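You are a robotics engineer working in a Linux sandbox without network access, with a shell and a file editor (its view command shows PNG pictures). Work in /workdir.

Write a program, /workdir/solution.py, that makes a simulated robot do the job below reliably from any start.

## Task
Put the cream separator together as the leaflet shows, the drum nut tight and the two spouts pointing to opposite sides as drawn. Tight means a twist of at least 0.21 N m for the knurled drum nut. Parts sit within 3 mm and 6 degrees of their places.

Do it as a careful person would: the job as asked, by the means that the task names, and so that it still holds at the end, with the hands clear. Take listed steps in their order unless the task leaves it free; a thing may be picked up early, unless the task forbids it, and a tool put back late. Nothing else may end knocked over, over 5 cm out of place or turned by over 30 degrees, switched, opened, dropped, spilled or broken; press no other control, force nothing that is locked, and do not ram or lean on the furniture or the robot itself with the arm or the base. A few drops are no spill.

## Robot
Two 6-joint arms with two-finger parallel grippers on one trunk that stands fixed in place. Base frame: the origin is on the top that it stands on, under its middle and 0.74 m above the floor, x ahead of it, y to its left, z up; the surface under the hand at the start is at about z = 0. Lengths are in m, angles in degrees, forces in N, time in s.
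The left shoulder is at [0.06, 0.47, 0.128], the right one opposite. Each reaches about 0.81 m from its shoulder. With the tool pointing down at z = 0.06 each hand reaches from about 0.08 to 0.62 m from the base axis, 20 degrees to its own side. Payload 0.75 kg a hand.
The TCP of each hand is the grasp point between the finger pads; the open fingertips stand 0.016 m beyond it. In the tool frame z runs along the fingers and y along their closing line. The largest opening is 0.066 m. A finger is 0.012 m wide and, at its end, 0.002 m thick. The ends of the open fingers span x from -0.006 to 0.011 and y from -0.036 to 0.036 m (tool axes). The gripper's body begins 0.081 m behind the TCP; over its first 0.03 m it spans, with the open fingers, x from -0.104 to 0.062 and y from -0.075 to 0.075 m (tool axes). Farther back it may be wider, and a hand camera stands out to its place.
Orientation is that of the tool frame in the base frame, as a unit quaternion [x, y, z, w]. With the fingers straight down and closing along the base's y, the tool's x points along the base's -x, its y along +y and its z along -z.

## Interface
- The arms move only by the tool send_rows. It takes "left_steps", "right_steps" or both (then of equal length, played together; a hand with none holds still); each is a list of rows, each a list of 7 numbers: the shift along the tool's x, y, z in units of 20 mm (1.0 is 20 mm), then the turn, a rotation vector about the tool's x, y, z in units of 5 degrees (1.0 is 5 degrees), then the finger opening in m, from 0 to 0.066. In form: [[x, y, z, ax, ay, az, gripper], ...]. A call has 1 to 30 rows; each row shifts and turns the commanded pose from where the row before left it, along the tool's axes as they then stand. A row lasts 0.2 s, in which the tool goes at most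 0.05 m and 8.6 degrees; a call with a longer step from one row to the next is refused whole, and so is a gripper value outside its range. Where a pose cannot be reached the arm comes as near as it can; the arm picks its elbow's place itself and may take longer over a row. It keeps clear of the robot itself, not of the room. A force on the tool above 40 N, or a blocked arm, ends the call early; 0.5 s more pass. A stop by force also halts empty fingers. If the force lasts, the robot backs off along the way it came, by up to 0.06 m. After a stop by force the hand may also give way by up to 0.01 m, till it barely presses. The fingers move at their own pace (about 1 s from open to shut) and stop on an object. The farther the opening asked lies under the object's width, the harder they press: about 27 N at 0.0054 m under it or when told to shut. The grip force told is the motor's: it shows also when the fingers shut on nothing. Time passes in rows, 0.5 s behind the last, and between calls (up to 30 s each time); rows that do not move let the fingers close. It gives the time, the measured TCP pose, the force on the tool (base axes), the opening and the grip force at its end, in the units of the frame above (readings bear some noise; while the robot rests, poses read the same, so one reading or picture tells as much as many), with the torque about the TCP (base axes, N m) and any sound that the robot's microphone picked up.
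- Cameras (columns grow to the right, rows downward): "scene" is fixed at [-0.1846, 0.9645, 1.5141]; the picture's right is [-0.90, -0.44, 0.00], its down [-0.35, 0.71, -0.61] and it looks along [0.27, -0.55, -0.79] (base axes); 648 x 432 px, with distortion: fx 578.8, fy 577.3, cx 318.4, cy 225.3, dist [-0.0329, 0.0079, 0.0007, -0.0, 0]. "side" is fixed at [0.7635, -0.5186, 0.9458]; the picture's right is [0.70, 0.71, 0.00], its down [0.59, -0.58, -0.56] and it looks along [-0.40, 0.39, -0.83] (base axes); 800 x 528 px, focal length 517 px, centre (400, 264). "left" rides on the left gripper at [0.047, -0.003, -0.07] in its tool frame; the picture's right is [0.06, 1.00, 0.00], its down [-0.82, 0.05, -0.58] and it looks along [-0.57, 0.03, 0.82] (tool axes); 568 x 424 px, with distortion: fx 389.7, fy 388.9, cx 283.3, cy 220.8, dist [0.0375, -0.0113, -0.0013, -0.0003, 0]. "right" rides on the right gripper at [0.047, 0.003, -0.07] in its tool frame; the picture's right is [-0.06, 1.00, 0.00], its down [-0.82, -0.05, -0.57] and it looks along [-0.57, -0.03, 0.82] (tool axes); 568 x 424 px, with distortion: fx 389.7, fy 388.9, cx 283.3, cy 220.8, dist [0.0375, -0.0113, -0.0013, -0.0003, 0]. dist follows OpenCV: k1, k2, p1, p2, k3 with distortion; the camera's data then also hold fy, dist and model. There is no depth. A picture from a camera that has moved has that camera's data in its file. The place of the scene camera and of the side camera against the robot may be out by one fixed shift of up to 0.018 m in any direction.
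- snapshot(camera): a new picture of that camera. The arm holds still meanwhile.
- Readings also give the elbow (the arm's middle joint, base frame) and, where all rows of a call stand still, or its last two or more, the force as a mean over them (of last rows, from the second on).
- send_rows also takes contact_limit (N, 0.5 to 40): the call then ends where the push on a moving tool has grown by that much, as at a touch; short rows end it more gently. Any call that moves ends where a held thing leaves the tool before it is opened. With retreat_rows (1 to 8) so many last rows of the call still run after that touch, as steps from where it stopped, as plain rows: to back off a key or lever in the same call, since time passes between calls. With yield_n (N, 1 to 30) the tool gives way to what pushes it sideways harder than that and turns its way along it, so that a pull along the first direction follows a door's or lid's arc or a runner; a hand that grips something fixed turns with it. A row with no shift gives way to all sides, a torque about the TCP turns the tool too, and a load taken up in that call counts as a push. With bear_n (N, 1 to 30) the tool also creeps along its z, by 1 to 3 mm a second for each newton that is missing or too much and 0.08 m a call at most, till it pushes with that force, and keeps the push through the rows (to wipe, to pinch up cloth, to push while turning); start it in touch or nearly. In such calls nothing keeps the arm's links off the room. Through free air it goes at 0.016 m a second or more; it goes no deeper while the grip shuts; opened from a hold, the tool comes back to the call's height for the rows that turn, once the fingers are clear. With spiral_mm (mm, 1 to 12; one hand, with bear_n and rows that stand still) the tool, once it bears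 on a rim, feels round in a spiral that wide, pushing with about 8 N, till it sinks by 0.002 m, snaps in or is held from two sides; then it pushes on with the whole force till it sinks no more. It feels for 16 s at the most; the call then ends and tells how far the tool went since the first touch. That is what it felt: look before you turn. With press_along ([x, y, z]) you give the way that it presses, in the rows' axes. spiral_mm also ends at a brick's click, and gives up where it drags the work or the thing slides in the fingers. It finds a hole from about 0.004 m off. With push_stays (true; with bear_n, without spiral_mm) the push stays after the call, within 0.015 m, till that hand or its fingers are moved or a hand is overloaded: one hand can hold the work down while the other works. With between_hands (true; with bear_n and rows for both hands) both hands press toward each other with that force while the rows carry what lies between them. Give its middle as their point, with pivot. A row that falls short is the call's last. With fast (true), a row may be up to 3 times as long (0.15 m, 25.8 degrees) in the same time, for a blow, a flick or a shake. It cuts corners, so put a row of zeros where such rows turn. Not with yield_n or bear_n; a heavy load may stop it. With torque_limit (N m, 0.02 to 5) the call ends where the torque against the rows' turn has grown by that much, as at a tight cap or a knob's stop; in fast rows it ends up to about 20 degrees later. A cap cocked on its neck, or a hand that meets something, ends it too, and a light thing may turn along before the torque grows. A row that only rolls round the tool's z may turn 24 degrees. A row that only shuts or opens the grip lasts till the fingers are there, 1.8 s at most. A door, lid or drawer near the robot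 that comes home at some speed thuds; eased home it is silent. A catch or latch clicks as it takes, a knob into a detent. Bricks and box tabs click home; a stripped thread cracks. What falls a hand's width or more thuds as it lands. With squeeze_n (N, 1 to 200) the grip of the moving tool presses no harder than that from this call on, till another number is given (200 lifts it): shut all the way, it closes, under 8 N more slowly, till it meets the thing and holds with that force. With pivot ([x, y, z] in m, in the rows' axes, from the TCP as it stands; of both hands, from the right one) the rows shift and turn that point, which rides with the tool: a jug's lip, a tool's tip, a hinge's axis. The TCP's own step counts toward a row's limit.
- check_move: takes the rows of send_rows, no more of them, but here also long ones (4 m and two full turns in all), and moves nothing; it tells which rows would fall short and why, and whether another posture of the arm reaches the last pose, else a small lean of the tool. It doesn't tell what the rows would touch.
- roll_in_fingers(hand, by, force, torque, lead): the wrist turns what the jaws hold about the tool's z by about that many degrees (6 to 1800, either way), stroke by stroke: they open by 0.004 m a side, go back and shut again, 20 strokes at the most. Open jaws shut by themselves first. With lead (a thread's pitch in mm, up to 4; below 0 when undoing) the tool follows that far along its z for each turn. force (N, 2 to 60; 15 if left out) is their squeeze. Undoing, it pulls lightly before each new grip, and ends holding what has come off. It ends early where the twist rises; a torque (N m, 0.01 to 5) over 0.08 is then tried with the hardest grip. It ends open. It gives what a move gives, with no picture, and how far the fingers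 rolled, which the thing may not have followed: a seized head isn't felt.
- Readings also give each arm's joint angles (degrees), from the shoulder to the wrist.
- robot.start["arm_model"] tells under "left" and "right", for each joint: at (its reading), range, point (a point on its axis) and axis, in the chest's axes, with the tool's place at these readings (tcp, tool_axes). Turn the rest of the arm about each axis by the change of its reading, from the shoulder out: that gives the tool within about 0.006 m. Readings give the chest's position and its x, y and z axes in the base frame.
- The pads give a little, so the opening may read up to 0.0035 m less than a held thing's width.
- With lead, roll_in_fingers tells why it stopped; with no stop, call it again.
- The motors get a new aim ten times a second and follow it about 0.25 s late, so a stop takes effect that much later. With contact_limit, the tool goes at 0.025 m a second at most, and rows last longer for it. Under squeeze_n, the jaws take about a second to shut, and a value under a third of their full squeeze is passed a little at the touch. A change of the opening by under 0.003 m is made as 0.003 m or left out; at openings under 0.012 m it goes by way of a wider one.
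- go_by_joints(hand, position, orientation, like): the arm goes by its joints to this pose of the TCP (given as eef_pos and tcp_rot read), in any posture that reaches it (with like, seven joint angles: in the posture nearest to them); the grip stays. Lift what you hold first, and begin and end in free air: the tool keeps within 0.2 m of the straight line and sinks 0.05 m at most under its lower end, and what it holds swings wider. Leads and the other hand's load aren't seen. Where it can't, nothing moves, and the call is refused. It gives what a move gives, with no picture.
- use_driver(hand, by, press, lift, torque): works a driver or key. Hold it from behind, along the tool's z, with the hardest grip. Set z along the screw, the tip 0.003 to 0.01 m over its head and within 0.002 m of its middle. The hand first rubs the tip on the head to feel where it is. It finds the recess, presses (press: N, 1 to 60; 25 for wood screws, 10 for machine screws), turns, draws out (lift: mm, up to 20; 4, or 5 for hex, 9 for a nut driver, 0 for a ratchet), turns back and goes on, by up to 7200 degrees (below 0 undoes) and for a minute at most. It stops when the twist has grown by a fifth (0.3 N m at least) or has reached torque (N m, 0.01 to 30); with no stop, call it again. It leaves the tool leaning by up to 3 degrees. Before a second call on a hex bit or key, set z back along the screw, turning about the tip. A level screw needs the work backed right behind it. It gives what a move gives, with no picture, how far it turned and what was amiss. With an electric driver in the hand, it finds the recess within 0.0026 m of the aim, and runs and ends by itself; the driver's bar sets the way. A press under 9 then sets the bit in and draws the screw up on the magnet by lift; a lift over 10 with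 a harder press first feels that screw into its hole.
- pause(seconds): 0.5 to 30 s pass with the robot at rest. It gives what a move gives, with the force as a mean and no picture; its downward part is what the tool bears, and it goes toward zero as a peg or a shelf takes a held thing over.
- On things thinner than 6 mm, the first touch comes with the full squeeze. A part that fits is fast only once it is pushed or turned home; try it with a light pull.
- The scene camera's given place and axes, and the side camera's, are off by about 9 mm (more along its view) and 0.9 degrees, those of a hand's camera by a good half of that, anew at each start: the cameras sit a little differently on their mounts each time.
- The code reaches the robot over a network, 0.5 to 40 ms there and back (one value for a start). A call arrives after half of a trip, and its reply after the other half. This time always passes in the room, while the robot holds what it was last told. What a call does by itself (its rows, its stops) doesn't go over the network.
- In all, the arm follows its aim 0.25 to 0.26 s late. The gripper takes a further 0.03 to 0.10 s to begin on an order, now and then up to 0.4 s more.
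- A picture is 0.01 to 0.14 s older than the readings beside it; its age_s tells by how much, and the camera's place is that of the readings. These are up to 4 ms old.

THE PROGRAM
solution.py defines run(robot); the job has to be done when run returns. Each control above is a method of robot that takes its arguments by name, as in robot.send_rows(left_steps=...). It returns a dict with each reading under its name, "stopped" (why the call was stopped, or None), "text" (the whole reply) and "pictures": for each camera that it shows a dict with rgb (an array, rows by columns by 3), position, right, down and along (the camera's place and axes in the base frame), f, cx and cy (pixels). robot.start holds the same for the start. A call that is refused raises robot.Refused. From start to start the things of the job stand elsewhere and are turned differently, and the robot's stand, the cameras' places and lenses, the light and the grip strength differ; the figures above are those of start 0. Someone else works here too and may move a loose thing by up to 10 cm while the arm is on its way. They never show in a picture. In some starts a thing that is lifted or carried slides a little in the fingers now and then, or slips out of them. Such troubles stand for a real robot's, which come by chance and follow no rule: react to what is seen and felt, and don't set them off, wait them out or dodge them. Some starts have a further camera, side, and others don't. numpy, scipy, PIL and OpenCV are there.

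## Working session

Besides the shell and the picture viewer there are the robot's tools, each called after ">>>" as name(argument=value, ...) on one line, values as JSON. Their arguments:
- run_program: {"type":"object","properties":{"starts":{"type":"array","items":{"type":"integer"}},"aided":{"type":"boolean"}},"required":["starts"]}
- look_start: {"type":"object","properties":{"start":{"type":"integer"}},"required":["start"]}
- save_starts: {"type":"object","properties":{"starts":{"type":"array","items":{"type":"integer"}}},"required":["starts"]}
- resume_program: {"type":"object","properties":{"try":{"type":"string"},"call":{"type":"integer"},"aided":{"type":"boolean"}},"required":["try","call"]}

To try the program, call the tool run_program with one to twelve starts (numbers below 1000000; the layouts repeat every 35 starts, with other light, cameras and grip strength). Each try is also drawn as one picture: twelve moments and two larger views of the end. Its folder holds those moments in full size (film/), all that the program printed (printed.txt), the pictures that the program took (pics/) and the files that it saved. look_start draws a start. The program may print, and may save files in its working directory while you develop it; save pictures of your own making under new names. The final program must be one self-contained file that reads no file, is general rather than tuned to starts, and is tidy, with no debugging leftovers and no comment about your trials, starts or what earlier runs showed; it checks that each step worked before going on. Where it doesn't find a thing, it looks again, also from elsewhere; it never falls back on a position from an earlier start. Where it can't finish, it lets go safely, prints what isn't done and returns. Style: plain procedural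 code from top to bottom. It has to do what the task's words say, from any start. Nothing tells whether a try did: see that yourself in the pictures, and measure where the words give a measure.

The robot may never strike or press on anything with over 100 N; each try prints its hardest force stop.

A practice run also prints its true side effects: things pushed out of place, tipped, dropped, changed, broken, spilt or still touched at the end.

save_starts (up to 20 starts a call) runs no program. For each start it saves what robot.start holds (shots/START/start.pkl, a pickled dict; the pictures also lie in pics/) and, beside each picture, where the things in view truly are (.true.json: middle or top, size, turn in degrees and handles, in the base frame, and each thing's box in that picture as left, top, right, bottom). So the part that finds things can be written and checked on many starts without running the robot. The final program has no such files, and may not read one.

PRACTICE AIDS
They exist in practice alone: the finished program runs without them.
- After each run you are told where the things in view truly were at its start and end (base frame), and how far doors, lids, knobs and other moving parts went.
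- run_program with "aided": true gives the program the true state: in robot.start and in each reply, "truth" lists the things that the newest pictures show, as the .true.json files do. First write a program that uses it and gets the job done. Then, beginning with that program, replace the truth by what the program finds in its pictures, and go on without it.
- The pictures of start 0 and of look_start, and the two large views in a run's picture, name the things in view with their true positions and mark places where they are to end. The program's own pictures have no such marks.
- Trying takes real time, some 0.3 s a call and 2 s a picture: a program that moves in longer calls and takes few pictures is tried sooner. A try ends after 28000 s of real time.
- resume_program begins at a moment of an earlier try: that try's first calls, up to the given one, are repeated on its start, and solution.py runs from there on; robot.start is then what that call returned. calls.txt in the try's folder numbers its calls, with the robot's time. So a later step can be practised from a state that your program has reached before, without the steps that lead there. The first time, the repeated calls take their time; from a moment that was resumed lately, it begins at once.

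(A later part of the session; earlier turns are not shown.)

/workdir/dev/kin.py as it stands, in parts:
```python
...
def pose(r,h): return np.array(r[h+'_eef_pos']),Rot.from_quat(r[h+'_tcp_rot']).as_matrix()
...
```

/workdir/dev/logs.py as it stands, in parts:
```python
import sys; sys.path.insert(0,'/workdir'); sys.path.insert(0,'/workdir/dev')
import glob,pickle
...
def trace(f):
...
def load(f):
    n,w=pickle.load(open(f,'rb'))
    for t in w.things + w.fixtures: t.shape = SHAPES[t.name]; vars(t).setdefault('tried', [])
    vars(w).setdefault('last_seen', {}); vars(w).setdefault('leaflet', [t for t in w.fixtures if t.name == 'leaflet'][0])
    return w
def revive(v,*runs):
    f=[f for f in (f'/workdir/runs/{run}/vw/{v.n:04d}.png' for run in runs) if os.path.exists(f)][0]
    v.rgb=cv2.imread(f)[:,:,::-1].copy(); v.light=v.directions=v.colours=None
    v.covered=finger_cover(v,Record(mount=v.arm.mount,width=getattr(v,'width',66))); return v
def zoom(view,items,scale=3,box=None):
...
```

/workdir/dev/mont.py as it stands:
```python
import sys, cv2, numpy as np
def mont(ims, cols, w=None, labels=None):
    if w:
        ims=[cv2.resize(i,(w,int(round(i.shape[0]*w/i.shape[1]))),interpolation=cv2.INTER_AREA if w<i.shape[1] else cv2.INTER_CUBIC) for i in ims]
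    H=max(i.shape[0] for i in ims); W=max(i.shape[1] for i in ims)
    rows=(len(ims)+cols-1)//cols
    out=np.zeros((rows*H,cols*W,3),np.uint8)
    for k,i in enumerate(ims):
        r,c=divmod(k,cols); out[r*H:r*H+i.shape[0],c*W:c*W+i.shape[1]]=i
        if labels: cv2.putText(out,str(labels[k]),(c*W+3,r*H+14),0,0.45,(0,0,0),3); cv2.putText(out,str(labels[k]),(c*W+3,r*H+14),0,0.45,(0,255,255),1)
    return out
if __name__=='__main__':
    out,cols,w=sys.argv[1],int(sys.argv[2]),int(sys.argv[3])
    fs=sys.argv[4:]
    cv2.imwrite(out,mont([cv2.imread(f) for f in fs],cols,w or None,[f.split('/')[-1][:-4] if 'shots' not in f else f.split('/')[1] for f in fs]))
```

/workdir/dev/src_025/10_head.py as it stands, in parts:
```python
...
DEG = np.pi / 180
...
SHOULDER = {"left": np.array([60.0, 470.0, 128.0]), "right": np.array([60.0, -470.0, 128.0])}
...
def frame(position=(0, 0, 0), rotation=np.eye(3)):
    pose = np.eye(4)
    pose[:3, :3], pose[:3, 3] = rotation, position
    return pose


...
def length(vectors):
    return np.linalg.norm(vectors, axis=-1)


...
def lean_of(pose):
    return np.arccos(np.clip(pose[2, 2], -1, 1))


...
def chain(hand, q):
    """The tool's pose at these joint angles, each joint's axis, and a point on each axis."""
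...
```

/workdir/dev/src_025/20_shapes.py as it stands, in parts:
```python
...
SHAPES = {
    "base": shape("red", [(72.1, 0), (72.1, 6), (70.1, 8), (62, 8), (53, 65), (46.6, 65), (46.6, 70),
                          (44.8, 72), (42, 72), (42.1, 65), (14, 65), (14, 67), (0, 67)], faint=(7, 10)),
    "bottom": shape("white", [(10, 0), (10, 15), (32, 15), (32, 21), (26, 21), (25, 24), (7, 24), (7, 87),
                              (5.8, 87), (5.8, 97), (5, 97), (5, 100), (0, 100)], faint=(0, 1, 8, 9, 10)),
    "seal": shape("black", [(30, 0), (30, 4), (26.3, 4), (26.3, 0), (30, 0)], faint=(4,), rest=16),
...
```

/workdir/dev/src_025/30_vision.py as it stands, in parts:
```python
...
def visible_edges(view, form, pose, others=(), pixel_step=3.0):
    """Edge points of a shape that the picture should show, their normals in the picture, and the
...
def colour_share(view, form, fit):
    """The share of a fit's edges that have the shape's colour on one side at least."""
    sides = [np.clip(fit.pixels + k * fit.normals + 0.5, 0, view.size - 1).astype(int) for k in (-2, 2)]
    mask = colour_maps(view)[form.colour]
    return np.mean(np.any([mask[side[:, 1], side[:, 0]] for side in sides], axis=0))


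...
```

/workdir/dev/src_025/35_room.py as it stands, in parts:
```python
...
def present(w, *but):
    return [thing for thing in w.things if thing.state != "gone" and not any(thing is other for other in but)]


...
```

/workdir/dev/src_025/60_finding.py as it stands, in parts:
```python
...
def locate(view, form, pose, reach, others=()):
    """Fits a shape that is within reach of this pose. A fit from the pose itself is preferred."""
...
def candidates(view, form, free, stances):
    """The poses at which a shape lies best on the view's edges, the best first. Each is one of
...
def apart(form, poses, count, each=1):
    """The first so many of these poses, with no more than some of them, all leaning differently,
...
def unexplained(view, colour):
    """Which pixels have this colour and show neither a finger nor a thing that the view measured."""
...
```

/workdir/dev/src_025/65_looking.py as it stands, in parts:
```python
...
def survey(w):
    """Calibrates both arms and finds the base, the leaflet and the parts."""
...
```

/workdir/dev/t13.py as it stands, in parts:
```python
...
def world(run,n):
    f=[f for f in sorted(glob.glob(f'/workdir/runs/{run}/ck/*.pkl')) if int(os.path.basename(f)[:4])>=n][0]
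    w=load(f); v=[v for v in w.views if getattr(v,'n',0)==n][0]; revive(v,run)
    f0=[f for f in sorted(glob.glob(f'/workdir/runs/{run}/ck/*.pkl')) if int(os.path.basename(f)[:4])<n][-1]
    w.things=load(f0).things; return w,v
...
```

```bash
cd /workdir && cat > dev/t23.py <<'E'
import sys; sys.path.insert(0,'/workdir/dev')
from logs import *
run,hand,a,b=sys.argv[1],sys.argv[2],int(sys.argv[3]),int(sys.argv[4])
for e in trace('/workdir/runs/'+run):
    if e['h']==hand and a<=e['n']<=b:
        aim=e['aims'][-1]; print(e['n'],'aim',(aim/DEG).round(1),'read',(e['q']/DEG).round(1),'d',((e['q']-aim)/DEG).round(1),'pos',(chain(hand,e['q'])[0]-chain(hand,aim)[0])[:3,3].round(1), repr(e['r']['text'][:60]))
E
python dev/t23.py 025_start72 left 143 180; python - <<'E'
import sys; sys.path.insert(0,'/workdir/dev')
from logs import *
w=load(sorted(glob.glob('/workdir/runs/025_start72/ck/*'))[5]); print(w.arms['left'].errors[:6]/DEG, w.arms['left'].errors[6:9])
L=pickle.load(open('/workdir/runs/025_start72/log.pkl','rb'))
print([l for l in L if l['n']==150][0]['r']['text'][:1500])
E
```

```text
143 aim [-51.4  23.9  62.   -0.3  68.3  -0.5] read [-51.5  26.9  62.4  -0.2  68.6  -0.4] d [-0.1  3.   0.3  0.   0.4  0.1] pos [  0.2  -2.2 -32.3] 't: 276.6\nleft_eef_pos: [0.4104, 0.0277, 0.1868]\nleft_tcp_rot'
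144 aim [-51.6   8.9  85.4   0.   58.4  -0.5] read [-51.7  11.3  85.3  -0.   58.5  -0.5] d [-0.1  2.4 -0.1 -0.1  0.1 -0. ] pos [  1.1  -3.1 -20.9] 't: 278.2\nleft_eef_pos: [0.3693, 0.0779, 0.1941]\nleft_tcp_rot'
146 aim [ -38.8  -31.5  144.6   13.2   67.7 -104.2] read [ -39.2  -30.1  144.4   12.9   67.2 -104.1] d [-0.3  1.4 -0.2 -0.4 -0.5  0.1] pos [ 0.3 -3.1 -3.4] 't: 283.1\nleft_eef_pos: [0.2188, 0.3936, 0.0988]\nleft_tcp_rot'
148 aim [ -29.9  -25.5  150.    18.7   56.8 -100.8] read [ -30.2  -25.5  149.9   18.5   56.7 -101.1] d [-0.3 -0.  -0.1 -0.2 -0.1 -0.3] pos [ 0.  -1.9  0.2] 't: 284.6\nleft_eef_pos: [0.2365, 0.4287, 0.0625]\nleft_tcp_rot'
150 aim [ -28.5  -20.2  153.4   19.5   47.7 -102. ] read [ -30.   -23.1  151.4   19.    53.2 -102.3] d [-1.6 -2.8 -2.  -0.5  5.5 -0.3] pos [-0.7 -1.8 17.2] 't: 286.3\nleft_eef_pos: [0.2361, 0.4285, 0.0489]\nleft_tcp_rot'
151 aim [ -28.5  -20.2  153.4   19.5   47.7 -102. ] read [ -30.   -23.1  151.4   19.    53.1 -102.3] d [-1.6 -2.9 -1.9 -0.5  5.5 -0.3] pos [-0.8 -1.7 17.1] 't: 287.1\nleft_eef_pos: [0.236, 0.4286, 0.0487]\nleft_tcp_rot:'
152 aim [-29.8 -29.2 147.2  17.6  61.5 -99.1] read [-30.8 -29.7 145.9  17.6  65.7 -99.6] d [-1.  -0.5 -1.3  0.1  4.2 -0.5] pos [-5.1  2.1  8.3] 't: 289.0\nleft_eef_pos: [0.2343, 0.4304, 0.0939]\nleft_tcp_rot'
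153 aim [  3.9 -18.1 134.7  -7.9  71.7 141.4] read [  3.  -20.3 133.8  -7.1  75.  139.4] d [-0.9 -2.3 -0.9  0.8  3.3 -1.9] pos [-6.  -1.3 13.1] 't: 295.9\nleft_eef_pos: [0.2595, 0.4567, 0.1147]\nleft_tcp_rot'
155 aim [ -2.9 -17.6 144.1 -10.3  63.3 136.9] read [ -4.3 -20.3 142.6  -9.1  67.2 134. ] d [-1.4 -2.8 -1.6  1.1  3.9 -2.9] pos [-1.7 -1.6 16.2] 't: 297.7\nleft_eef_pos: [0.2315, 0.4278, 0.0752]\nleft_tcp_rot'
157 aim [ -1.5 -11.7 147.6 -12.6  55.2 140.7] read [ -2.7 -15.  146.3 -11.1  59.  137.8] d [-1.2 -3.3 -1.2  1.5  3.8 -2.9] pos [-0.3 -0.8 15.8] 't: 300.9\nleft_eef_pos: [0.23, 0.4288, 0.0412]\nleft_tcp_rot: '
158 aim [ -1.2 -11.2 147.7 -13.   54.7 141.2] read [ -2.5 -14.6 146.4 -11.5  58.6 138.4] d [-1.3 -3.4 -1.3  1.5  3.9 -2.9] pos [ 0.1 -1.3 16.3] 't: 302.8\nleft_eef_pos: [0.2306, 0.4285, 0.0396]\nleft_tcp_rot'
159 aim [ -1.  -10.7 147.8 -13.2  54.2 141.7] read [ -2.2 -14.1 146.5 -11.7  58.2 138.5] d [-1.2 -3.5 -1.3  1.5  4.  -3.2] pos [ 0.3 -1.3 16.6] 't: 304.7\nleft_eef_pos: [0.2311, 0.4289, 0.0379]\nleft_tcp_rot'
160 aim [ -0.9 -10.2 147.8 -13.2  53.7 142.2] read [ -2.1 -13.6 146.4 -11.6  58.  139. ] d [-1.2 -3.4 -1.5  1.6  4.3 -3.2] pos [ 0.3 -0.8 17.1] 't: 306.6\nleft_eef_pos: [0.2315, 0.4296, 0.0363]\nleft_tcp_rot'
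161 aim [ -0.9 -10.2 147.8 -13.2  53.7 142.2] read [ -2.  -13.5 146.6 -12.   57.6 139.7] d [-1.  -3.3 -1.3  1.2  3.9 -2.5] pos [ 0.2 -1.3 16. ] 't: 309.5\nleft_eef_pos: [0.2314, 0.4291, 0.0351]\nleft_tcp_rot'
162 aim [ -0.9 -10.2 147.8 -13.2  53.7 142.2] read [ -1.9 -13.5 146.6 -12.   57.6 139.9] d [-1.  -3.3 -1.2  1.2  3.9 -2.3] pos [ 0.1 -1.1 16. ] 't: 311.1\nleft_eef_pos: [0.2313, 0.4292, 0.0351]\nleft_tcp_rot'
163 aim [ -1.3 -19.7 143.5 -11.3  65.3 138.9] read [ -2.5 -20.9 142.5 -10.4  68.7 136.4] d [-1.3 -1.2 -1.   0.9  3.4 -2.5] pos [-5.2 -1.7  9.1] 't: 313.0\nleft_eef_pos: [0.2288, 0.4288, 0.0785]\nleft_tcp_rot'
164 aim [ -31.8  -23.1  138.7    9.6   69.7 -112.5] read [ -33.   -23.3  137.1    9.8   73.3 -113.2] d [-1.1 -0.1 -1.5  0.3  3.7 -0.7] pos [-4.  -0.1  8.7] 't: 319.8\nleft_eef_pos: [0.2346, 0.3957, 0.1104]\nleft_tcp_rot'
165 aim [ -33.7  -23.2  138.4   10.9   69.8 -128.3] read [ -34.8  -23.2  136.9   11.    73.5 -128.9] d [-1.  -0.  -1.6  0.2  3.8 -0.6] pos [-4.2  0.3  8.6] 't: 321.1\nleft_eef_pos: [0.2354, 0.3928, 0.1122]\nleft_tcp_rot'
167 aim [ -2.1 -19.4 115.8 -12.3 102.9 -34. ] read [ -3.6 -19.8 113.9 -11.8 105.4 -36.4] d [-1.4 -0.4 -1.9  0.5  2.5 -2.4] pos [-3.3 -2.5 11.6] 't: 325.3\nleft_eef_pos: [0.2448, 0.4191, 0.2247]\nleft_tcp_rot'
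169 aim [ -59.   -26.2  144.3   22.9   73.6 -124.7] read [ -59.1  -26.   141.7   22.2   77.6 -123.6] d [-0.1  0.1 -2.6 -0.6  4.   1.1] pos [-0.5 -1.1 12.6] 't: 340.7\nleft_eef_pos: [0.2019, 0.3766, 0.1128]\nleft_tcp_rot'
171 aim [ -9.5 -34.7 146.5  -0.   68.   27.5] read [-10.9 -35.3 143.8   1.   72.2  25.6] d [-1.4 -0.6 -2.6  1.   4.2 -1.9] pos [-0.7 -0.5 14.6] 't: 355.3\nleft_eef_pos: [0.2152, 0.4434, 0.1124]\nleft_tcp_rot'
173 aim [-18.2 -14.3 140.3   5.9  68.3  16.1] read [-18.4 -16.7 139.3   6.1  72.6  15.6] d [-0.3 -2.4 -0.9  0.2  4.3 -0.5] pos [-5.7  2.1 14.4] 't: 357.3\nleft_eef_pos: [0.2296, 0.4348, 0.079]\nleft_tcp_rot:'
175 aim [-17.   -7.5 145.3   4.5  57.2  17.3] read [-18.  -10.3 143.9   4.9  61.5  16.1] d [-0.9 -2.8 -1.4  0.3  4.3 -1.2] pos [ 0.  -1.4 16.1] 't: 360.5\nleft_eef_pos: [0.2274, 0.4312, 0.0347]\nleft_tcp_rot'
176 aim [-17.1  -7.  144.8   4.8  56.7  17.2] read [-18.2  -9.9 143.3   5.4  61.3  15.9] d [-1.1 -2.9 -1.6  0.7  4.6 -1.3] pos [ 0.7 -1.  17.4] 't: 362.6\nleft_eef_pos: [0.232, 0.4309, 0.0353]\nleft_tcp_rot:'
177 aim [-17.   -6.7 144.7   4.7  56.2  17.3] read [-18.2  -9.7 143.3   5.4  60.5  15.9] d [-1.2 -3.  -1.4  0.7  4.3 -1.4] pos [ 0.7 -1.4 17. ] 't: 364.5\nleft_eef_pos: [0.2338, 0.4299, 0.0336]\nleft_tcp_rot'
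178 aim [-16.9  -6.4 144.5   4.7  55.7  17.4] read [-17.9  -9.2 143.1   5.   60.1  16.3] d [-1.  -2.8 -1.5  0.4  4.3 -1.1] pos [ 0.6 -1.7 16.6] 't: 366.4\nleft_eef_pos: [0.2358, 0.4291, 0.0325]\nleft_tcp_rot'
179 aim [-16.9  -6.4 144.5   4.7  55.7  17.4] read [-17.9  -9.2 143.2   5.1  60.   15.9] d [-1.  -2.8 -1.3  0.4  4.2 -1.5] pos [-0.2 -1.3 15.8] 't: 369.1\nleft_eef_pos: [0.235, 0.4295, 0.0317]\nleft_tcp_rot:'
180 aim [-16.9  -6.4 144.5   4.7  55.7  17.4] read [-17.8  -9.2 143.2   5.1  60.   16. ] d [-1.  -2.8 -1.3  0.4  4.2 -1.4] pos [-0.2 -1.1 15.9] 't: 370.7\nleft_eef_pos: [0.235, 0.4297, 0.0318]\nleft_tcp_rot:'
[ 0.2   0.09  0.2  -0.57  0.46  0.86] [-0.72  0.14  1.05]
t: 286.3
left_eef_pos: [0.2361, 0.4285, 0.0489]
left_tcp_rot: [-0.5, 0.856, 0.065, 0.115]
left_force: [0.9, -0.8, 3.2]
left_moment: [0.07, 0.15, 0.07]
left_gripper_width: 0.0661
left_grip_force: 0.1
left_joint angles: [30.1, -23.1, 0.0, 151.3, -19.0, 53.1, 102.3]
left_elbow: [0.0061, 0.5009, 0.427]
left hand out of reach, approached as far as the arm can: row 5 (row 5: the arm would meet the robot's body; short by 0.006 m and 0.0 degrees)
right_eef_pos: [0.3227, -0.467, 0.265]
right_tcp_rot: [0.007, 0.999, 0.026, 0.023]
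right_force: [0.1, 0.1, -0.1]
right_moment: [0.0, -0.02, 0.0]
right_gripper_width: 0.0661
right_grip_force: 0.1
right_joint angles: [-1.6, -19.6, 0.0, 103.2, 3.0, 93.9, -0.5]
right_elbow: [0.0151, -0.4691, 0.4311]
left joints allow a turn about the tool's z of: [120.0, -70.0]
chest position: [-0.0, -0.0, 0.1278]
chest axes: [[1.0, 0.0, 0.0], [0.0, 1.0, 0.0], [0.0, 0.0, 1.0]]
```

```bash
cd /workdir && cat > dev/t24.py <<'E'
import sys; sys.path.insert(0,'/workdir/dev')
from logs import *
import re,collections
odd=collections.Counter()
for f in sorted(glob.glob('/workdir/runs/0[12]*')):
    if not os.path.exists(f+'/log.pkl'): continue
    try: T=trace(f)
    except Exception as e: print(f,'ERR',e); continue
    for e in T:
        for line in e['r']['text'].split('\n'):
            if not re.match(r'(t|left_\w+|right_\w+|left_joint angles|right_joint angles|chest position|chest axes):',line): odd[re.sub(r'[-\d.]+','#',line)[:150]]+=1
            if 'out of reach' in line or 'short' in line:
                print(f[-11:],e['n'],e['h'],'rows',len(e['aims']),'read',(e['q']/DEG).round(0),'tcp',(chain(e['h'],e['q'])[0][:3,3]-SHOULDER[e['h']]*[1,1,0]).round(),line[line.find(':')+1:][:150], e['r']['stopped'])
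for k,v in odd.most_common(40): print(v,k)
E
python dev/t24.py 2>&1 | cut -c1-300
```

```text
024_start54 180 left rows 1 read [ -33.    8.  128.   35.   59. -129.] tcp [291. -72.  29.]  row 1 (row 1: the arm can't take that pose from this posture; short by 0.0 m and 3.0 degrees) None
024_start60 419 right rows 8 read [ 44. -40. 165.  16.  28. -31.] tcp [120. 151.  49.]  row 5 (row 5: the arm would meet the robot's body; short by 0.005 m and 0.0 degrees) None
024_start60 426 right rows 9 read [ 34. -41. 165. -17.  29.  27.] tcp [171.  82.  49.]  row 7 (row 7: the arm would meet the robot's body; short by 0.003 m and 0.0 degrees) None
024_start61 137 left rows 9 read [-34. -32. 162.  -1.  28.  -7.] tcp [ 163. -109.   37.]  row 7 (row 7: the arm would meet the robot's body; short by 0.004 m and 0.0 degrees) None
025_start72 150 left rows 9 read [ -30.  -23.  151.   19.   53. -102.] tcp [176. -42.  49.]  row 5 (row 5: the arm would meet the robot's body; short by 0.006 m and 0.0 degrees) None
11021 left joints allow a turn about the tool's z of: [#, #]
9496 right joints allow a turn about the tool's z of: [#, #]
3127 left_mean force: [#, #, #]
3127 right_mean force: [#, #, #]
669 stops so far: #, the hardest at # N
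32 the left tool went since the first touch: [#, #, #]
24 the right tool went since the first touch: [#, #, #]
17 heard: thud
9 stopped in row # (right hand): it sank and bears again, or is held from two sides; the commanded pose is now the measured one
9 stopped in row # (left hand): the held thing left the tool; the commanded pose is now the measured one
9 stopped in row # (left hand): it sank and bears again, or is held from two sides; the commanded pose is now the measured one
8 stopped in row # (right hand): the force on the tool changed by as much as was asked; the commanded pose now lies on the row's line, as far along as t
8 stopped in row # (right hand): the held thing left the tool; the commanded pose is now the measured one
3 stopped in row # (left hand): the force on the tool passed its limit at # N (the readings are from after the stop); the commanded pose is now the meas
2 stopped in row # (right hand): the force on the tool passed its limit at # N (the readings are from after the stop); the commanded pose is now the mea
2 right hand out of reach, approached as far as the arm can: row # (row #: the arm would meet the robot's body; short by # m and # degrees)
2 left hand out of reach, approached as far as the arm can: row # (row #: the arm would meet the robot's body; short by # m and # degrees)
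1 stopped in row # (left hand): the force on the tool changed by as much as was asked; the commanded pose now lies on the row's line, as far along as th
1 heard: thud, thud
1 left hand out of reach, approached as far as the arm can: row # (row #: the arm can't take that pose from this posture; short by # m and # degrees)
```

```bash
cd /workdir && awk '$1>=560' runs/025_start80/notes.txt | grep -v CHECK | sed -E 's/play \[[^]]*\]//' | cut -c1-200 | head -60; grep chamber runs/025_start80/notes.txt | head -8 | cut -c1-200
```

```text
561 996   settle 1 first [-0.58 -0.7  -0.68] end [-0.37 -0.    0.93] [-0.07  0.12 -0.04]
562 998   state lower 8.4 [-0.04  1.    0.47] yaw 89.45 lean [-0.08  0.06] F [4.1, 5.2, 13.9] M [-0.17, 0.32, -0.03] w 5.8
563 999   state lower 2.0 [0.15 1.   0.52] yaw 89.46 lean [-0.33 -0.01] F [2.3, 3.3, 13.2] M [-0.21, 0.32, -0.05] w 5.8
564 1000   fingers (16.6,) width 16.6 force 0.1
567 1007   view 567 right  base:0.97[-0.1 -0.1 -0.2] cream spout:0.97 hood:0.93[ 0.3  0.  -0.3] nut:0.99[-0.  0. -0.] missed []
567 1007 SEAT skim spout 0.78 65 [-0.15  1.02 65.7 ] lean [-0.03  0.01] mate [0. 0.]
567 1007   yaw skim spout True 89.35 -> 90.11
567 1007 PLAN cream spout standing [ 353. -195.    0.] lean 0 ('right', '', 'tilt', 14, 'place', 69, 'cost', 1.2) cpu 0.22
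569 1011   view 569 right  base:0.39[-0.5 -0.9  0.3] float:0.78 cream spout:0.89 skim spout:0.91[ 0.  -0.1 -0.3] missed []
569 1011   yaw cream spout True -96.64 -> -97.37
571 1014   view 571 right  cream spout:0.98 missed []
572 1016   settle 0 first [-0.44 -0.86 -0.77] end [-0.44 -0.86 -0.77] [-0.04  0.39 -0.15]
573 1017   fingers (0, 200) width 6.8 force 21.3
577 1026   view 577 left  hood:0.97[ 0.3 -0.5 -0.2] nut:0.99[ 0.  -0.2 -0.1] skim spout:0.97[ 0.   0.1 -0.1] missed []
577 1026   held left q 0.67 share 1.00 change [-0.3  -0.66 -1.43] [ 0.45 -0.26  0.08] fit-hold [-0.06  0.13  0.23] lean [-0.55  0.11] w 6.8
579 1032   view 579 right  skim spout:0.80[-0.2 -0.7  0.3] missed []
579 1032   held right q 0.93 share 0.28 change [ 0.27 -0.14  0.04] [0.13 0.16 0.06] fit-hold [ 0.02  0.01 -0.06] lean [-0.7   0.13] w 6.8
580 1034   settle 1 first [ 0.12  0.6  12.69] end [ 0.23 -0.53 -1.55] [-0.31  0.27  0.13]
583 1041   settle 2 first [-0.81 -0.27 -0.83] end [ 0.24 -0.08 -0.67] [ 0.08 -0.01  0.06]
584 1043   state lower 6.8 [0.41 0.14 3.56] yaw -90.69 lean [-0.3   0.02] F [3.7, 4.8, -1.4] M [0.17, -0.07, 0.0] w 6.8
585 1044   state lower 5.1 [0.45 0.7  1.17] yaw -90.35 lean [-0.43 -0.15] F [8.4, 9.9, 4.7] M [-0.21, 0.09, 0.02] w 6.8
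586 1045   fingers (16.6,) width 16.9 force 0.1
589 1049   view 589 right  float:0.80 nut:0.99[-0.  -0.  -0.1] missed []
589 1049 SEAT cream spout 0.76 125 [  0.03   1.49 125.9 ] lean [ 0.03 -0.19] mate [-0.11  0.93]
589 1049   yaw cream spout True -90.65 -> -90.42
591 1052   view 591 right  base:0.28[-0.5 -0.2  0.2] float:0.72 cream spout:0.98[ 0.1  0.1 -0.1] missed []
591 1052   FALLEN? chamber 591 0 cpu 6.59
593 1061   view 593 right  base:0.28[-0.7 -0.  -0.8] nut:0.97[ 0.8  0.5 -0.6] cream spout:0.98[-0.3 -0.2  0.3] missed []
593 1061   FALLEN? chamber 593 0 cpu 9.08
595 1073   view 595 right  holder:0.68 tap:0.92 missed []
595 1073   FALLEN? chamber 595 1 [ 393. -590.   39.] [ 0.01 -0.01 -1.  ] q0.96 cpu 7.83
597 1084   view 597 right  bowl:0.96 missed []
597 1084   FALLEN? chamber 597 3 [ 393. -590.   39.] [ 0.01  0.   -1.  ] q0.93 cpu 16.33
597 1084   FALLEN chamber [ 393.42 -590.02   38.92] lean [0.3  0.02] axis [ 0.01  0.   -1.  ] low 0.66
597 1084 PLAN chamber loose [ 393. -590.   39.] lean 180 None cpu 0.0
597 1084 PLAN chamber loose [ 393. -590.   39.] lean 180 None cpu 1.39
597 1084 PLAN chamber loose [ 393. -590.   39.] lean 180 None cpu 0.01
597 1084 PLAN chamber loose [ 393. -590.   39.] lean 180 None cpu 0.0
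597 1084 PLAN chamber loose [ 393. -590.   39.] lean 180 None cpu 0.01
597 1084 PLAN chamber loose [ 393. -590.   39.] lean 180 None cpu 1.33
597 1084 MISHAP the chamber is out of reach
597 1084 PLAN chamber loose [ 393. -590.   39.] lean 180 None cpu 0.01
597 1084 PLAN chamber loose [ 393. -590.   39.] lean 180 None cpu 1.3
597 1084 PLAN chamber loose [ 393. -590.   39.] lean 180 None cpu 0.0
597 1084 PLAN chamber loose [ 393. -590.   39.] lean 180 None cpu 0.01
597 1084 PLAN chamber loose [ 393. -590.   39.] lean 180 None cpu 0.0
597 1084 PLAN chamber loose [ 393. -590.   39.] lean 180 None cpu 1.28
597 1084 MISHAP the chamber is out of reach
597 1084 PLAN chamber loose [ 393. -590.   39.] lean 180 None cpu 0.01
597 1084 PLAN chamber loose [ 393. -590.   39.] lean 180 None cpu 1.44
597 1084 PLAN chamber loose [ 393. -590.   39.] lean 180 None cpu 0.0
597 1084 PLAN chamber loose [ 393. -590.   39.] lean 180 None cpu 0.0
597 1084 PLAN chamber loose [ 393. -590.   39.] lean 180 None cpu 0.01
597 1084 PLAN chamber loose [ 393. -590.   39.] lean 180 None cpu 1.32
597 1084 MISHAP the chamber is out of reach
597 1084 PLAN chamber loose [ 393. -590.   39.] lean 180 None cpu 0.01
597 1084 PLAN chamber loose [ 393. -590.   39.] lean 180 None cpu 1.37
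597 1084 PLAN chamber loose [ 393. -590.   39.] lean 180 None cpu 0.0
597 1084 PLAN chamber loose [ 393. -590.   39.] lean 180 None cpu 0.01
597 1084 PLAN chamber loose [ 393. -590.   39.] lean 180 None cpu 0.0
72 129   view 72 right play [ 0.01 -0.01 -0.01  0.02  0.01 -0.03] tap:0.90 bowl:0.99 chamber:0.69 missed []
72 129 SURVEY 30 missing ['chamber'] base [410. -72.] h0.6 yaw -1|holder [ 559. -299.] h4.8|bottom [511. -23.] h3.7|distributor [473.  77.] h3.2|float [ 516. -138.] h2.4|cream spout [ 353. -195.] h2.0
591 1052   FALLEN? chamber 591 0 cpu 6.59
593 1061   FALLEN? chamber 593 0 cpu 9.08
595 1073   FALLEN? chamber 595 1 [ 393. -590.   39.] [ 0.01 -0.01 -1.  ] q0.96 cpu 7.83
597 1084   FALLEN? chamber 597 3 [ 393. -590.   39.] [ 0.01  0.   -1.  ] q0.93 cpu 16.33
597 1084   FALLEN chamber [ 393.42 -590.02   38.92] lean [0.3  0.02] axis [ 0.01  0.   -1.  ] low 0.66
597 1084 PLAN chamber loose [ 393. -590.   39.] lean 180 None cpu 0.0
```

```bash
cd /workdir && python dev/mont.py dev/v/a.png 2 568 runs/025_start80/vw/0072.png runs/025_start80/vw/0595.png runs/025_start80/vw/0597.png runs/025_start80/ov/0597.jpg; grep ' view ' runs/025_start80/notes.txt | head -31 | sed -E 's/play \[[^]]*\]//; s/\[[^]]*\]//g' | cut -c1-150
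```

```text
13 23   view 9 left  base:0.98 holder:0.76 bottom:0.90 missed 
13 23   view 11 left  base:0.99 holder:0.76 bottom:0.94 distributor:0.96 disc:0.28 float:0.99 missed 
13 23   view 13 left  base:0.96 holder:0.83 bottom:0.97 cream spout:0.96 skim spout:0.90 missed 
20 40   view 16 right  base:0.93 bottom:0.87 distributor:0.93 float:0.82 top disc:0.78 missed 
20 40   view 18 right  base:0.96 bottom:0.78 distributor:0.91 float:0.89 top disc:0.92 disc:0.96 disc:0.94 disc:0.73 disc:0.85 disc:0.96 disc:0.95 dis
20 40   view 20 right  base:0.98 bottom:0.94 float:0.85 cream spout:0.98 missed 
22 47   view 22 right  base:0.99 disc:0.94 hood:0.85 seal:0.62 nut:0.63 missed 
24 51   view 24 right  tap:0.95 missed 
27 56   view 27 left  disc:0.97 disc:0.95 disc:0.97 disc:0.96 disc:0.97 disc:0.99 disc:0.95 missed 
29 58   view 29 left  disc:0.90 disc:0.91 missed 
31 63   view 31 left  base:0.87 cream spout:0.98 skim spout:0.98 seal:0.97 nut:0.99 missed 
33 66   view 33 left  disc:0.92 disc:0.93 hood:0.87 seal:0.99 missed 
36 72   view 36 right  holder:0.82 tap:0.91 missed 
38 75   view 38 right  bowl:0.98 missed 
40 77   view 40 right  tap:0.88 bowl:0.98 missed 
42 81   view 42 right  skim spout:0.97 seal:0.99 nut:0.75 missed 
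44 84   view 44 right   missed 
46 87   view 46 right  tap:0.97 bowl:0.97 missed 
48 92   view 48 right  disc:0.94 missed 
50 94   view 50 right  disc:0.93 disc:0.90 disc:0.85 disc:0.93 hood:0.64 disc:0.96 missed 
52 99   view 52 right  holder:0.96 tap:0.84 bowl:0.95 missed 
54 100   view 54 right  holder:0.87 tap:0.93 bowl:0.97 missed 
56 102   view 56 right  bowl:0.99 missed 
59 107   view 59 left   missed 
61 110   view 61 left  bottom:0.94 distributor:0.91 top disc:0.96 disc:0.98 disc:0.98 disc:0.97 disc:0.95 disc:0.90 missed 
63 113   view 63 left   missed 
65 116   view 65 left  distributor:0.93 top disc:0.96 disc:0.94 disc:0.96 disc:0.95 disc:0.97 disc:0.97 disc:0.97 disc:0.95 hood:0.95 disc:0.90 missed
67 120   view 67 left  seal:0.55 nut:0.99 missed 
69 123   view 69 left   missed 
72 129   view 72 right  tap:0.90 bowl:0.99 chamber:0.69 missed 
74 136   view 74 right  base:0.95 distributor:0.88 float:0.87 top disc:0.80 missed 
```

View /workdir/dev/v/a.png

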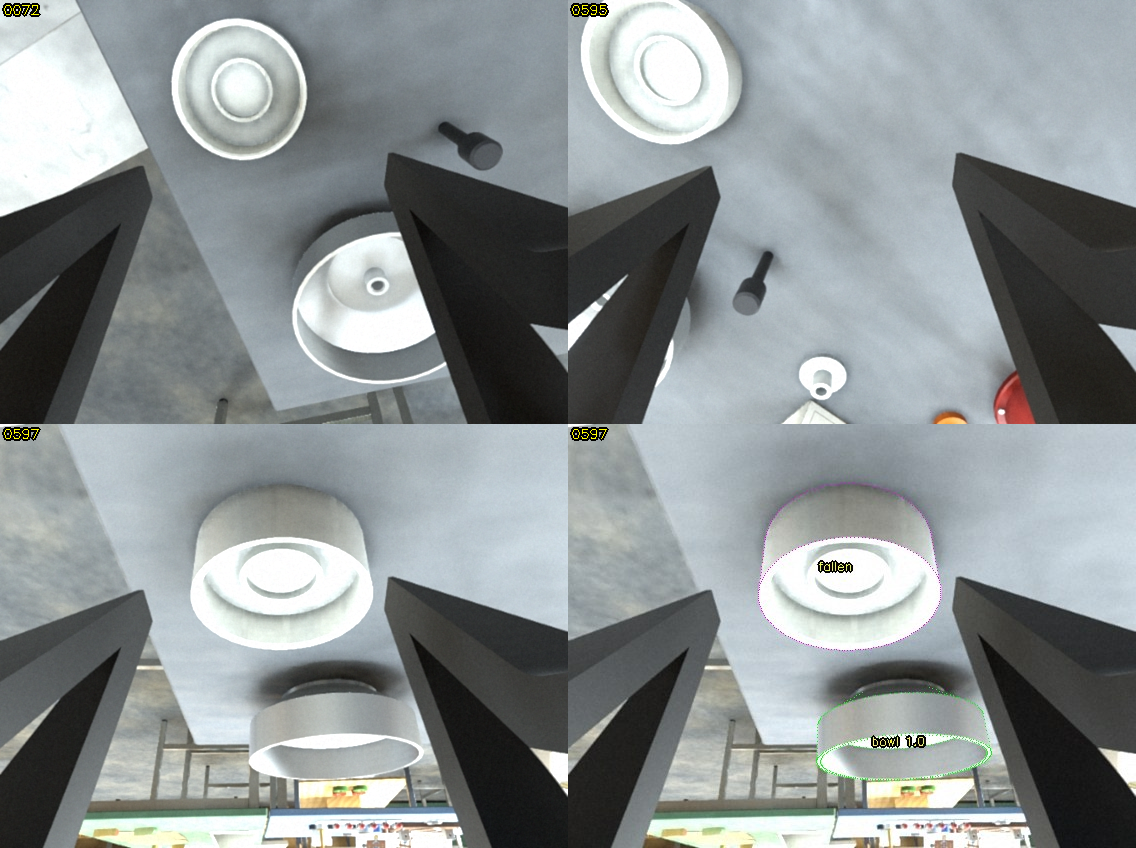

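```bash
cd /workdir && cat > dev/t25.py <<'E'
import sys; sys.path.insert(0,'/workdir/dev')
from logs import *
run,name=sys.argv[1],sys.argv[2]; form=SHAPES[name]; true=frame([float(sys.argv[3]),float(sys.argv[4]),form.rest]); ims=[]
for f in sorted(glob.glob(f'/workdir/runs/{run}/ck/*.pkl')):
    pass
w=load(f); seen=0
for view in w.views:
    if len(sys.argv)>5 and not int(sys.argv[5])<=view.n<=int(sys.argv[6]): continue
    revive(view,run); others=[t for t in present(w) if t.name!=name and t.state=='standing']
    sh=visible_edges(view,form,true,others)[2]
    if sh<.2: continue
    fit=locate(view,form,true,5,others)
    if not fit: continue
    C=apart(form,candidates(view,form,unexplained(view,form.colour),[frame(Z*form.rest)]),10)
    rank=[i for i,p in enumerate(C) if length((p-true)[:2,3])<12]
    print(view.n,view.arm.hand,'far %.0f share %.2f q %.2f col %.2f lean %.1f dz %.1f'%(length(true[:3,3]-view.pose[:3,3]),sh,fit.quality,colour_share(view,form,fit),lean_of(fit.pose)/DEG,fit.pose[2,3]-form.rest),(fit.pose-true)[:2,3],'rank',rank,[s.thing.name for s in view.sightings if s.thing.name==name])
    im=zoom(view,[(fit.pixels[fit.matched],(0,255,0)),(fit.pixels[~fit.matched],(0,0,255))],3); im=cv2.resize(im,(400,400)); cv2.putText(im,str(view.n),(5,20),0,.6,(0,255,255),2); ims.append(im)
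ims=ims[:12]+[ims[0]*0]*(-len(ims[:12])%4)
cv2.imwrite('/workdir/dev/v/a.png',np.vstack([np.hstack(ims[i:i+4]) for i in range(0,len(ims),4)]))
print([(t.name,t.state,t.pose[:3,3].round(),round(t.hits,2),t.misses) for t in w.things if t.name==name])
E
python dev/t25.py 025_start80 chamber 395 -590; python dev/t25.py 025_start83 chamber 253 -426 0 80;  python dev/t25.py 025_start80 chamber 395 -590 >/dev/null; grep -i tap runs/025_start72/notes.txt | head -5 | cut -c1-200
```

```text
9 left far 732 share 0.51 q 0.83 col 1.00 lean 0.6 dz 1.4 [-1.89  4.72] rank [] []
13 left far 721 share 1.00 q 0.72 col 1.00 lean 0.4 dz 0.4 [-1.26  0.47] rank [] []
24 right far 416 share 0.85 q 0.47 col 1.00 lean 0.7 dz 0.7 [-2.08  0.7 ] rank [0] []
36 right far 370 share 0.91 q 0.50 col 1.00 lean 0.7 dz 0.8 [-1.7   0.11] rank [0] []
44 right far 367 share 0.96 q 0.48 col 1.00 lean 0.2 dz 1.3 [-1.79  0.78] rank [0] []
46 right far 372 share 0.92 q 0.42 col 1.00 lean 1.0 dz 0.8 [-1.48 -0.  ] rank [0] []
56 right far 368 share 0.31 q 0.40 col 1.00 lean 1.3 dz -1.4 [-1.65 -0.99] rank [] []
72 right far 352 share 1.00 q 0.66 col 1.00 lean 0.9 dz -0.7 [-0.85 -0.8 ] rank [0] ['chamber']
106 left far 730 share 0.48 q 0.73 col 1.00 lean 3.0 dz -2.2 [-0.07  1.26] rank [] []
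108 left far 696 share 1.00 q 0.67 col 1.00 lean 0.7 dz 0.0 [-1.9  2.2] rank [] []
117 left far 654 share 1.00 q 0.32 col 0.40 lean 0.9 dz -0.4 [-0.52 -0.55] rank [] []
124 left far 666 share 0.77 q 0.87 col 1.00 lean 0.7 dz 1.6 [-1.91  5.84] rank [] []
157 left far 1055 share 0.48 q 0.81 col 0.79 lean 3.9 dz 0.5 [ 0.98 -0.22] rank [] []
159 left far 999 share 0.38 q 0.73 col 0.76 lean 3.8 dz 0.6 [-5.34 -0.84] rank [] []
180 left far 987 share 1.00 q 0.73 col 0.44 lean 3.2 dz 4.3 [-6.42 -3.69] rank [] []
182 left far 927 share 1.00 q 0.55 col 0.77 lean 1.0 dz 0.0 [-3.11 -1.11] rank [] []
227 left far 1064 share 1.00 q 0.70 col 0.77 lean 4.2 dz -6.8 [4.16 0.74] rank [] []
229 left far 1003 share 1.00 q 0.61 col 0.83 lean 1.2 dz 0.6 [5.58 1.91] rank [] []
248 left far 984 share 1.00 q 0.71 col 0.97 lean 3.2 dz 4.2 [ 5.27 -1.94] rank [] []
250 left far 923 share 1.00 q 0.73 col 0.78 lean 4.0 dz -1.7 [-0.56  0.22] rank [] []
286 left far 1073 share 1.00 q 0.66 col 0.88 lean 2.0 dz 3.4 [ 4.09 -1.4 ] rank [] []
288 left far 1012 share 1.00 q 0.76 col 0.85 lean 3.5 dz 1.3 [ 0.25 -0.49] rank [] []
304 left far 985 share 0.96 q 0.69 col 1.00 lean 2.3 dz 7.0 [-11.37  -2.81] rank [] []
306 left far 927 share 0.83 q 0.70 col 0.84 lean 5.3 dz -1.7 [2.72 0.02] rank [] []
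330 left far 644 share 0.41 q 0.71 col 1.00 lean 0.9 dz -0.1 [-0.34  1.64] rank [] []
556 left far 811 share 0.68 q 0.74 col 1.00 lean 1.9 dz 0.4 [-0.61  1.25] rank [] []
577 left far 808 share 0.61 q 0.72 col 1.00 lean 1.7 dz 1.1 [-0.41  1.  ] rank [] []
595 right far 369 share 0.91 q 0.47 col 1.00 lean 0.8 dz 1.2 [-2.14  0.09] rank [0] []
597 right far 251 share 1.00 q 0.41 col 1.00 lean 0.1 dz 1.0 [-1.9  -0.04] rank [0] []
[('chamber', 'gone', array([ 394., -591.,    0.]), np.float64(0.65), 1), ('chamber', 'loose', array([ 393., -590.,   39.]), 0.0, 0)]
13 left far 585 share 1.00 q 0.63 col 0.74 lean 0.3 dz -0.7 [-2.53 -0.96] rank [0] ['chamber']
26 right far 317 share 0.92 q 0.28 col 1.00 lean 3.0 dz 0.4 [-0.16  0.43] rank [1] []
38 right far 335 share 0.31 q 0.67 col 1.00 lean 0.5 dz 0.3 [-2.03  0.7 ] rank [] []
42 right far 308 share 0.85 q 0.51 col 1.00 lean 0.2 dz -0.4 [-1.59  0.64] rank [0] []
44 right far 325 share 0.49 q 0.63 col 1.00 lean 0.4 dz 0.2 [-1.77  0.34] rank [0] []
50 right far 326 share 0.80 q 0.54 col 1.00 lean 1.4 dz -1.5 [-1.91 -0.49] rank [0] []
52 right far 325 share 0.41 q 0.66 col 1.00 lean 0.7 dz 1.2 [-1.73  0.12] rank [] []
68 right far 366 share 0.78 q 0.68 col 1.00 lean 0.2 dz 0.7 [-2.28  0.02] rank [0] ['chamber']
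70 right far 345 share 0.98 q 0.65 col 1.00 lean 0.1 dz 0.2 [-2.16  0.23] rank [0] ['chamber']
[('chamber', 'gone', array([ 251., -426.,    0.]), np.float64(0.62), 1), ('chamber', 'gone', array([ 251., -426.,    0.]), np.float64(2.72), 0), ('chamber', 'seated', array([406., -72., 172.]), np.float64(3.23), 0)]
72 138 SURVEY 30 missing ['tap'] base [406.  29.] h0.7 yaw -0|cream spout [ 414. -138.] h3.1 yaw -113|nut [300. -20.] h6.1|bowl [ 533. -439.] h4.9|holder [ 557. -245.] h4.2|float [372. 150.] h4.2|bott
```

View /workdir/dev/v/a.png

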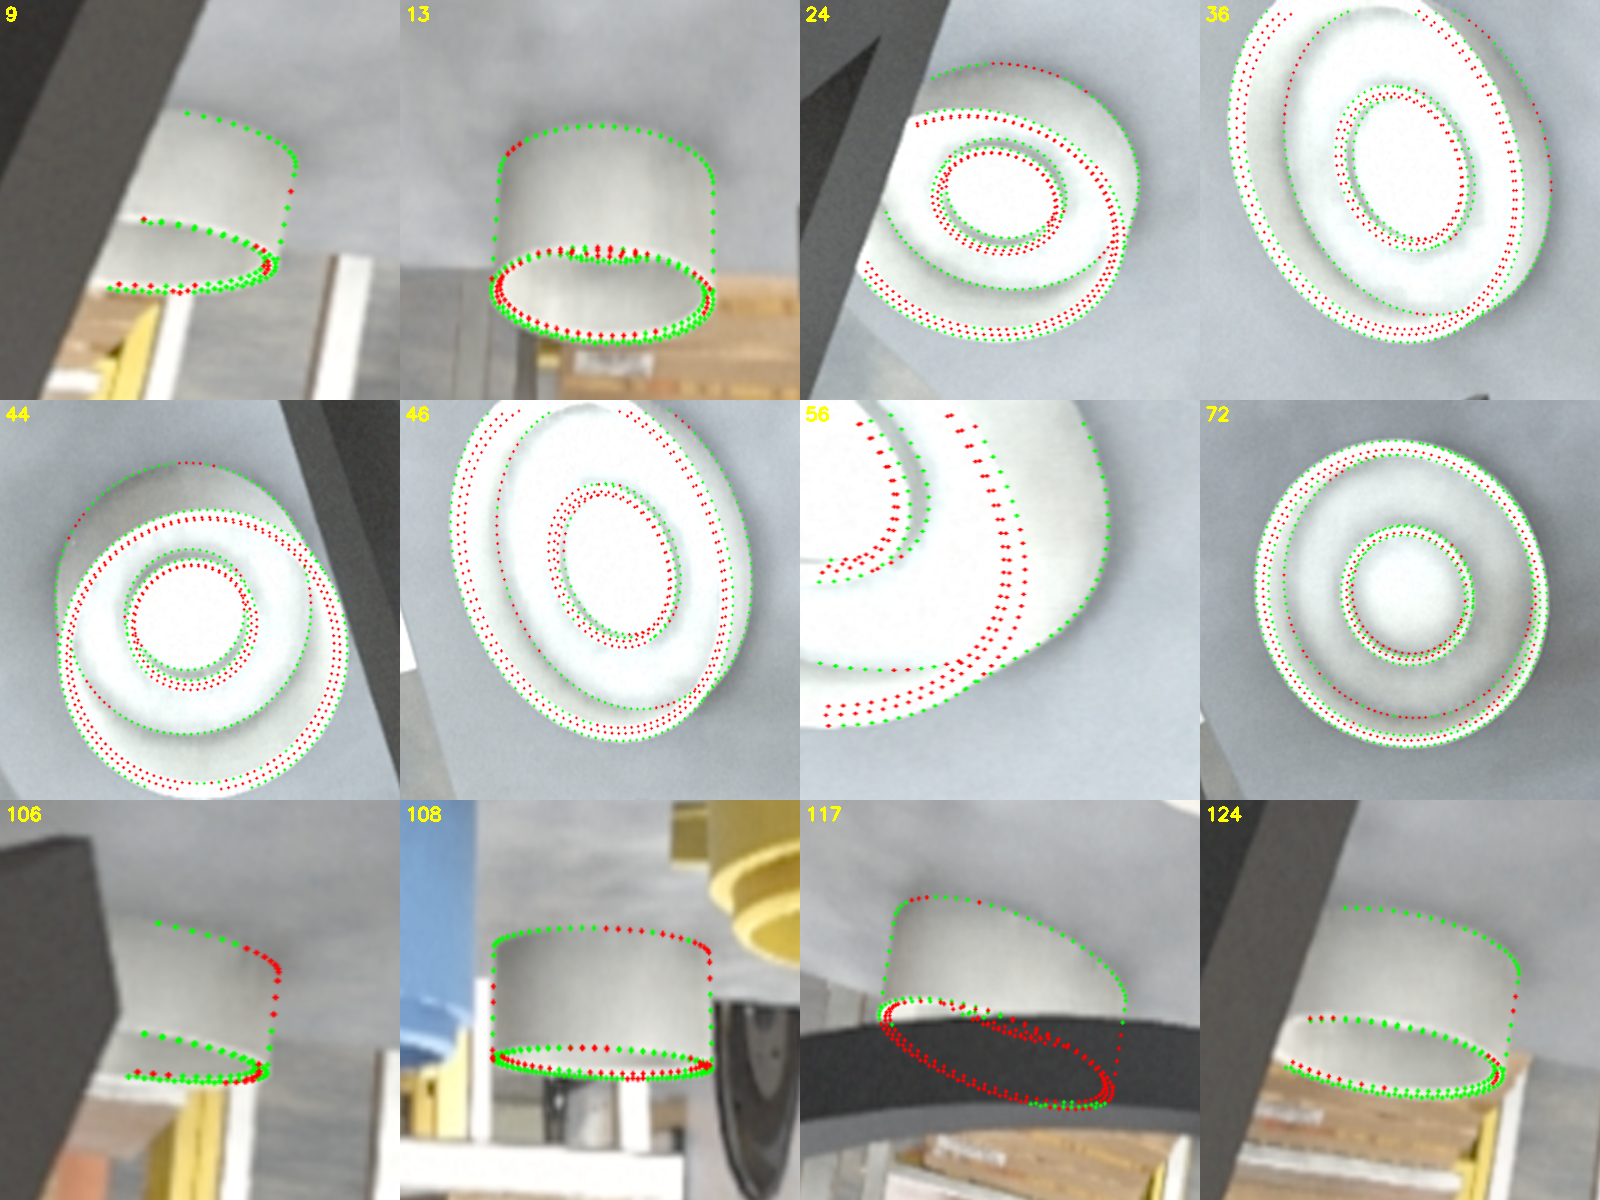

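```bash
cd /workdir && cat > dev/t26.py <<'E'
"""quality of the fit at the true place, in all survey views"""
import sys; sys.path.insert(0,'/workdir/dev')
from logs import *
from multiprocessing import Pool
def one(run):
    f=glob.glob(f'/workdir/runs/{run}/ck/*survey.pkl'); out=[]
    if not f: return out
    w=load(f[0])
    for view in w.views:
        try: revive(view,run)
        except Exception: continue
        for t in present(w):
            far=length(t.pose[:3,3]-view.pose[:3,3]); others=present(w,t)
            if far>480 or visible_edges(view,t.shape,t.pose,others)[2]<.75: continue
            fit=locate(view,t.shape,t.pose,3,others)
            if fit: out.append((t.name,run,view.n,fit.quality,colour_share(view,t.shape,fit),far))
    return out
if __name__=='__main__':
    runs=[os.path.basename(f) for f in sorted(glob.glob('/workdir/runs/02[2-9]*')) if '024_start54' not in f]
    R=[r for o in Pool(2).map(one,runs,1) for r in o]; pickle.dump(R,open('/tmp/q.pkl','wb'))
    for name in SHAPES:
        r=[x for x in R if x[0]==name]
        if not r: continue
        q=np.array([x[3] for x in r]); c=np.array([x[4] for x in r]); bad=sorted(r,key=lambda x:x[3])[:4]
        print(f'{name:12} n {len(r):4} q {np.quantile(q,[.01,.05,.25,.5])} <.6: {np.mean(q<.6):.2f} col {np.quantile(c,[.01,.05,.25])} <.55: {np.mean(c<.55):.2f}',' '.join(f'{x[1][-2:]}:{x[2]}' for x in bad))
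E
time python dev/t26.py
```

```text
base         n  277 q [0.75 0.78 0.83 0.85] <.6: 0.00 col [0.7  0.73 0.8 ] <.55: 0.00 27:18 32:18 71:18 64:18
bottom       n  124 q [0.61 0.66 0.73 0.8 ] <.6: 0.01 col [0.96 0.98 1.  ] <.55: 0.00 80:20 37:20 37:18 60:60
seal         n  136 q [0.66 0.67 0.7  0.77] <.6: 0.00 col [0.64 0.74 0.89] <.55: 0.01 64:22 60:24 60:72 60:70
distributor  n  107 q [0.69 0.75 0.82 0.85] <.6: 0.01 col [1. 1. 1.] <.55: 0.00 80:16 80:18 40:16 45:11
disc         n  680 q [0.71 0.78 0.88 0.95] <.6: 0.00 col [0.85 0.87 0.92] <.55: 0.00 78:18 57:16 57:18 71:18
top disc     n   85 q [0.69 0.73 0.8  0.84] <.6: 0.00 col [0.72 0.79 0.95] <.55: 0.00 71:16 80:16 78:16 81:16
hood         n   96 q [0.72 0.77 0.82 0.88] <.6: 0.00 col [0.89 0.95 1.  ] <.55: 0.00 51:33 58:18 27:16 52:18
nut          n  133 q [0.88 0.91 0.95 0.97] <.6: 0.00 col [0.71 0.99 1.  ] <.55: 0.00 78:38 37:24 27:20 53:22
skim spout   n   88 q [0.63 0.66 0.73 0.78] <.6: 0.01 col [0.98 0.99 1.  ] <.55: 0.00 71:48 60:24 32:44 60:66
cream spout  n  109 q [0.65 0.71 0.77 0.79] <.6: 0.00 col [0.99 1.   1.  ] <.55: 0.00 71:52 83:46 65:13 57:9
chamber      n   92 q [0.46 0.5  0.65 0.7 ] <.6: 0.14 col [1. 1. 1.] <.55: 0.00 80:46 32:24 80:24 77:26
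float        n  142 q [0.64 0.67 0.77 0.81] <.6: 0.00 col [0.81 0.95 1.  ] <.55: 0.00 46:13 71:18 80:18 83:18
bowl         n  114 q [0.73 0.87 0.9  0.92] <.6: 0.00 col [1. 1. 1.] <.55: 0.00 80:56 80:54 80:40 80:46
tap          n  152 q [0.7  0.75 0.84 0.88] <.6: 0.01 col [0.68 0.75 0.84] <.55: 0.01 37:42 64:40 60:56 60:72
holder       n   62 q [0.64 0.74 0.79 0.83] <.6: 0.02 col [0.83 0.9  1.  ] <.55: 0.00 72:58 72:40 72:64 60:54
real	0m43.555s
user	1m20.330s
sys	0m1.329s
```

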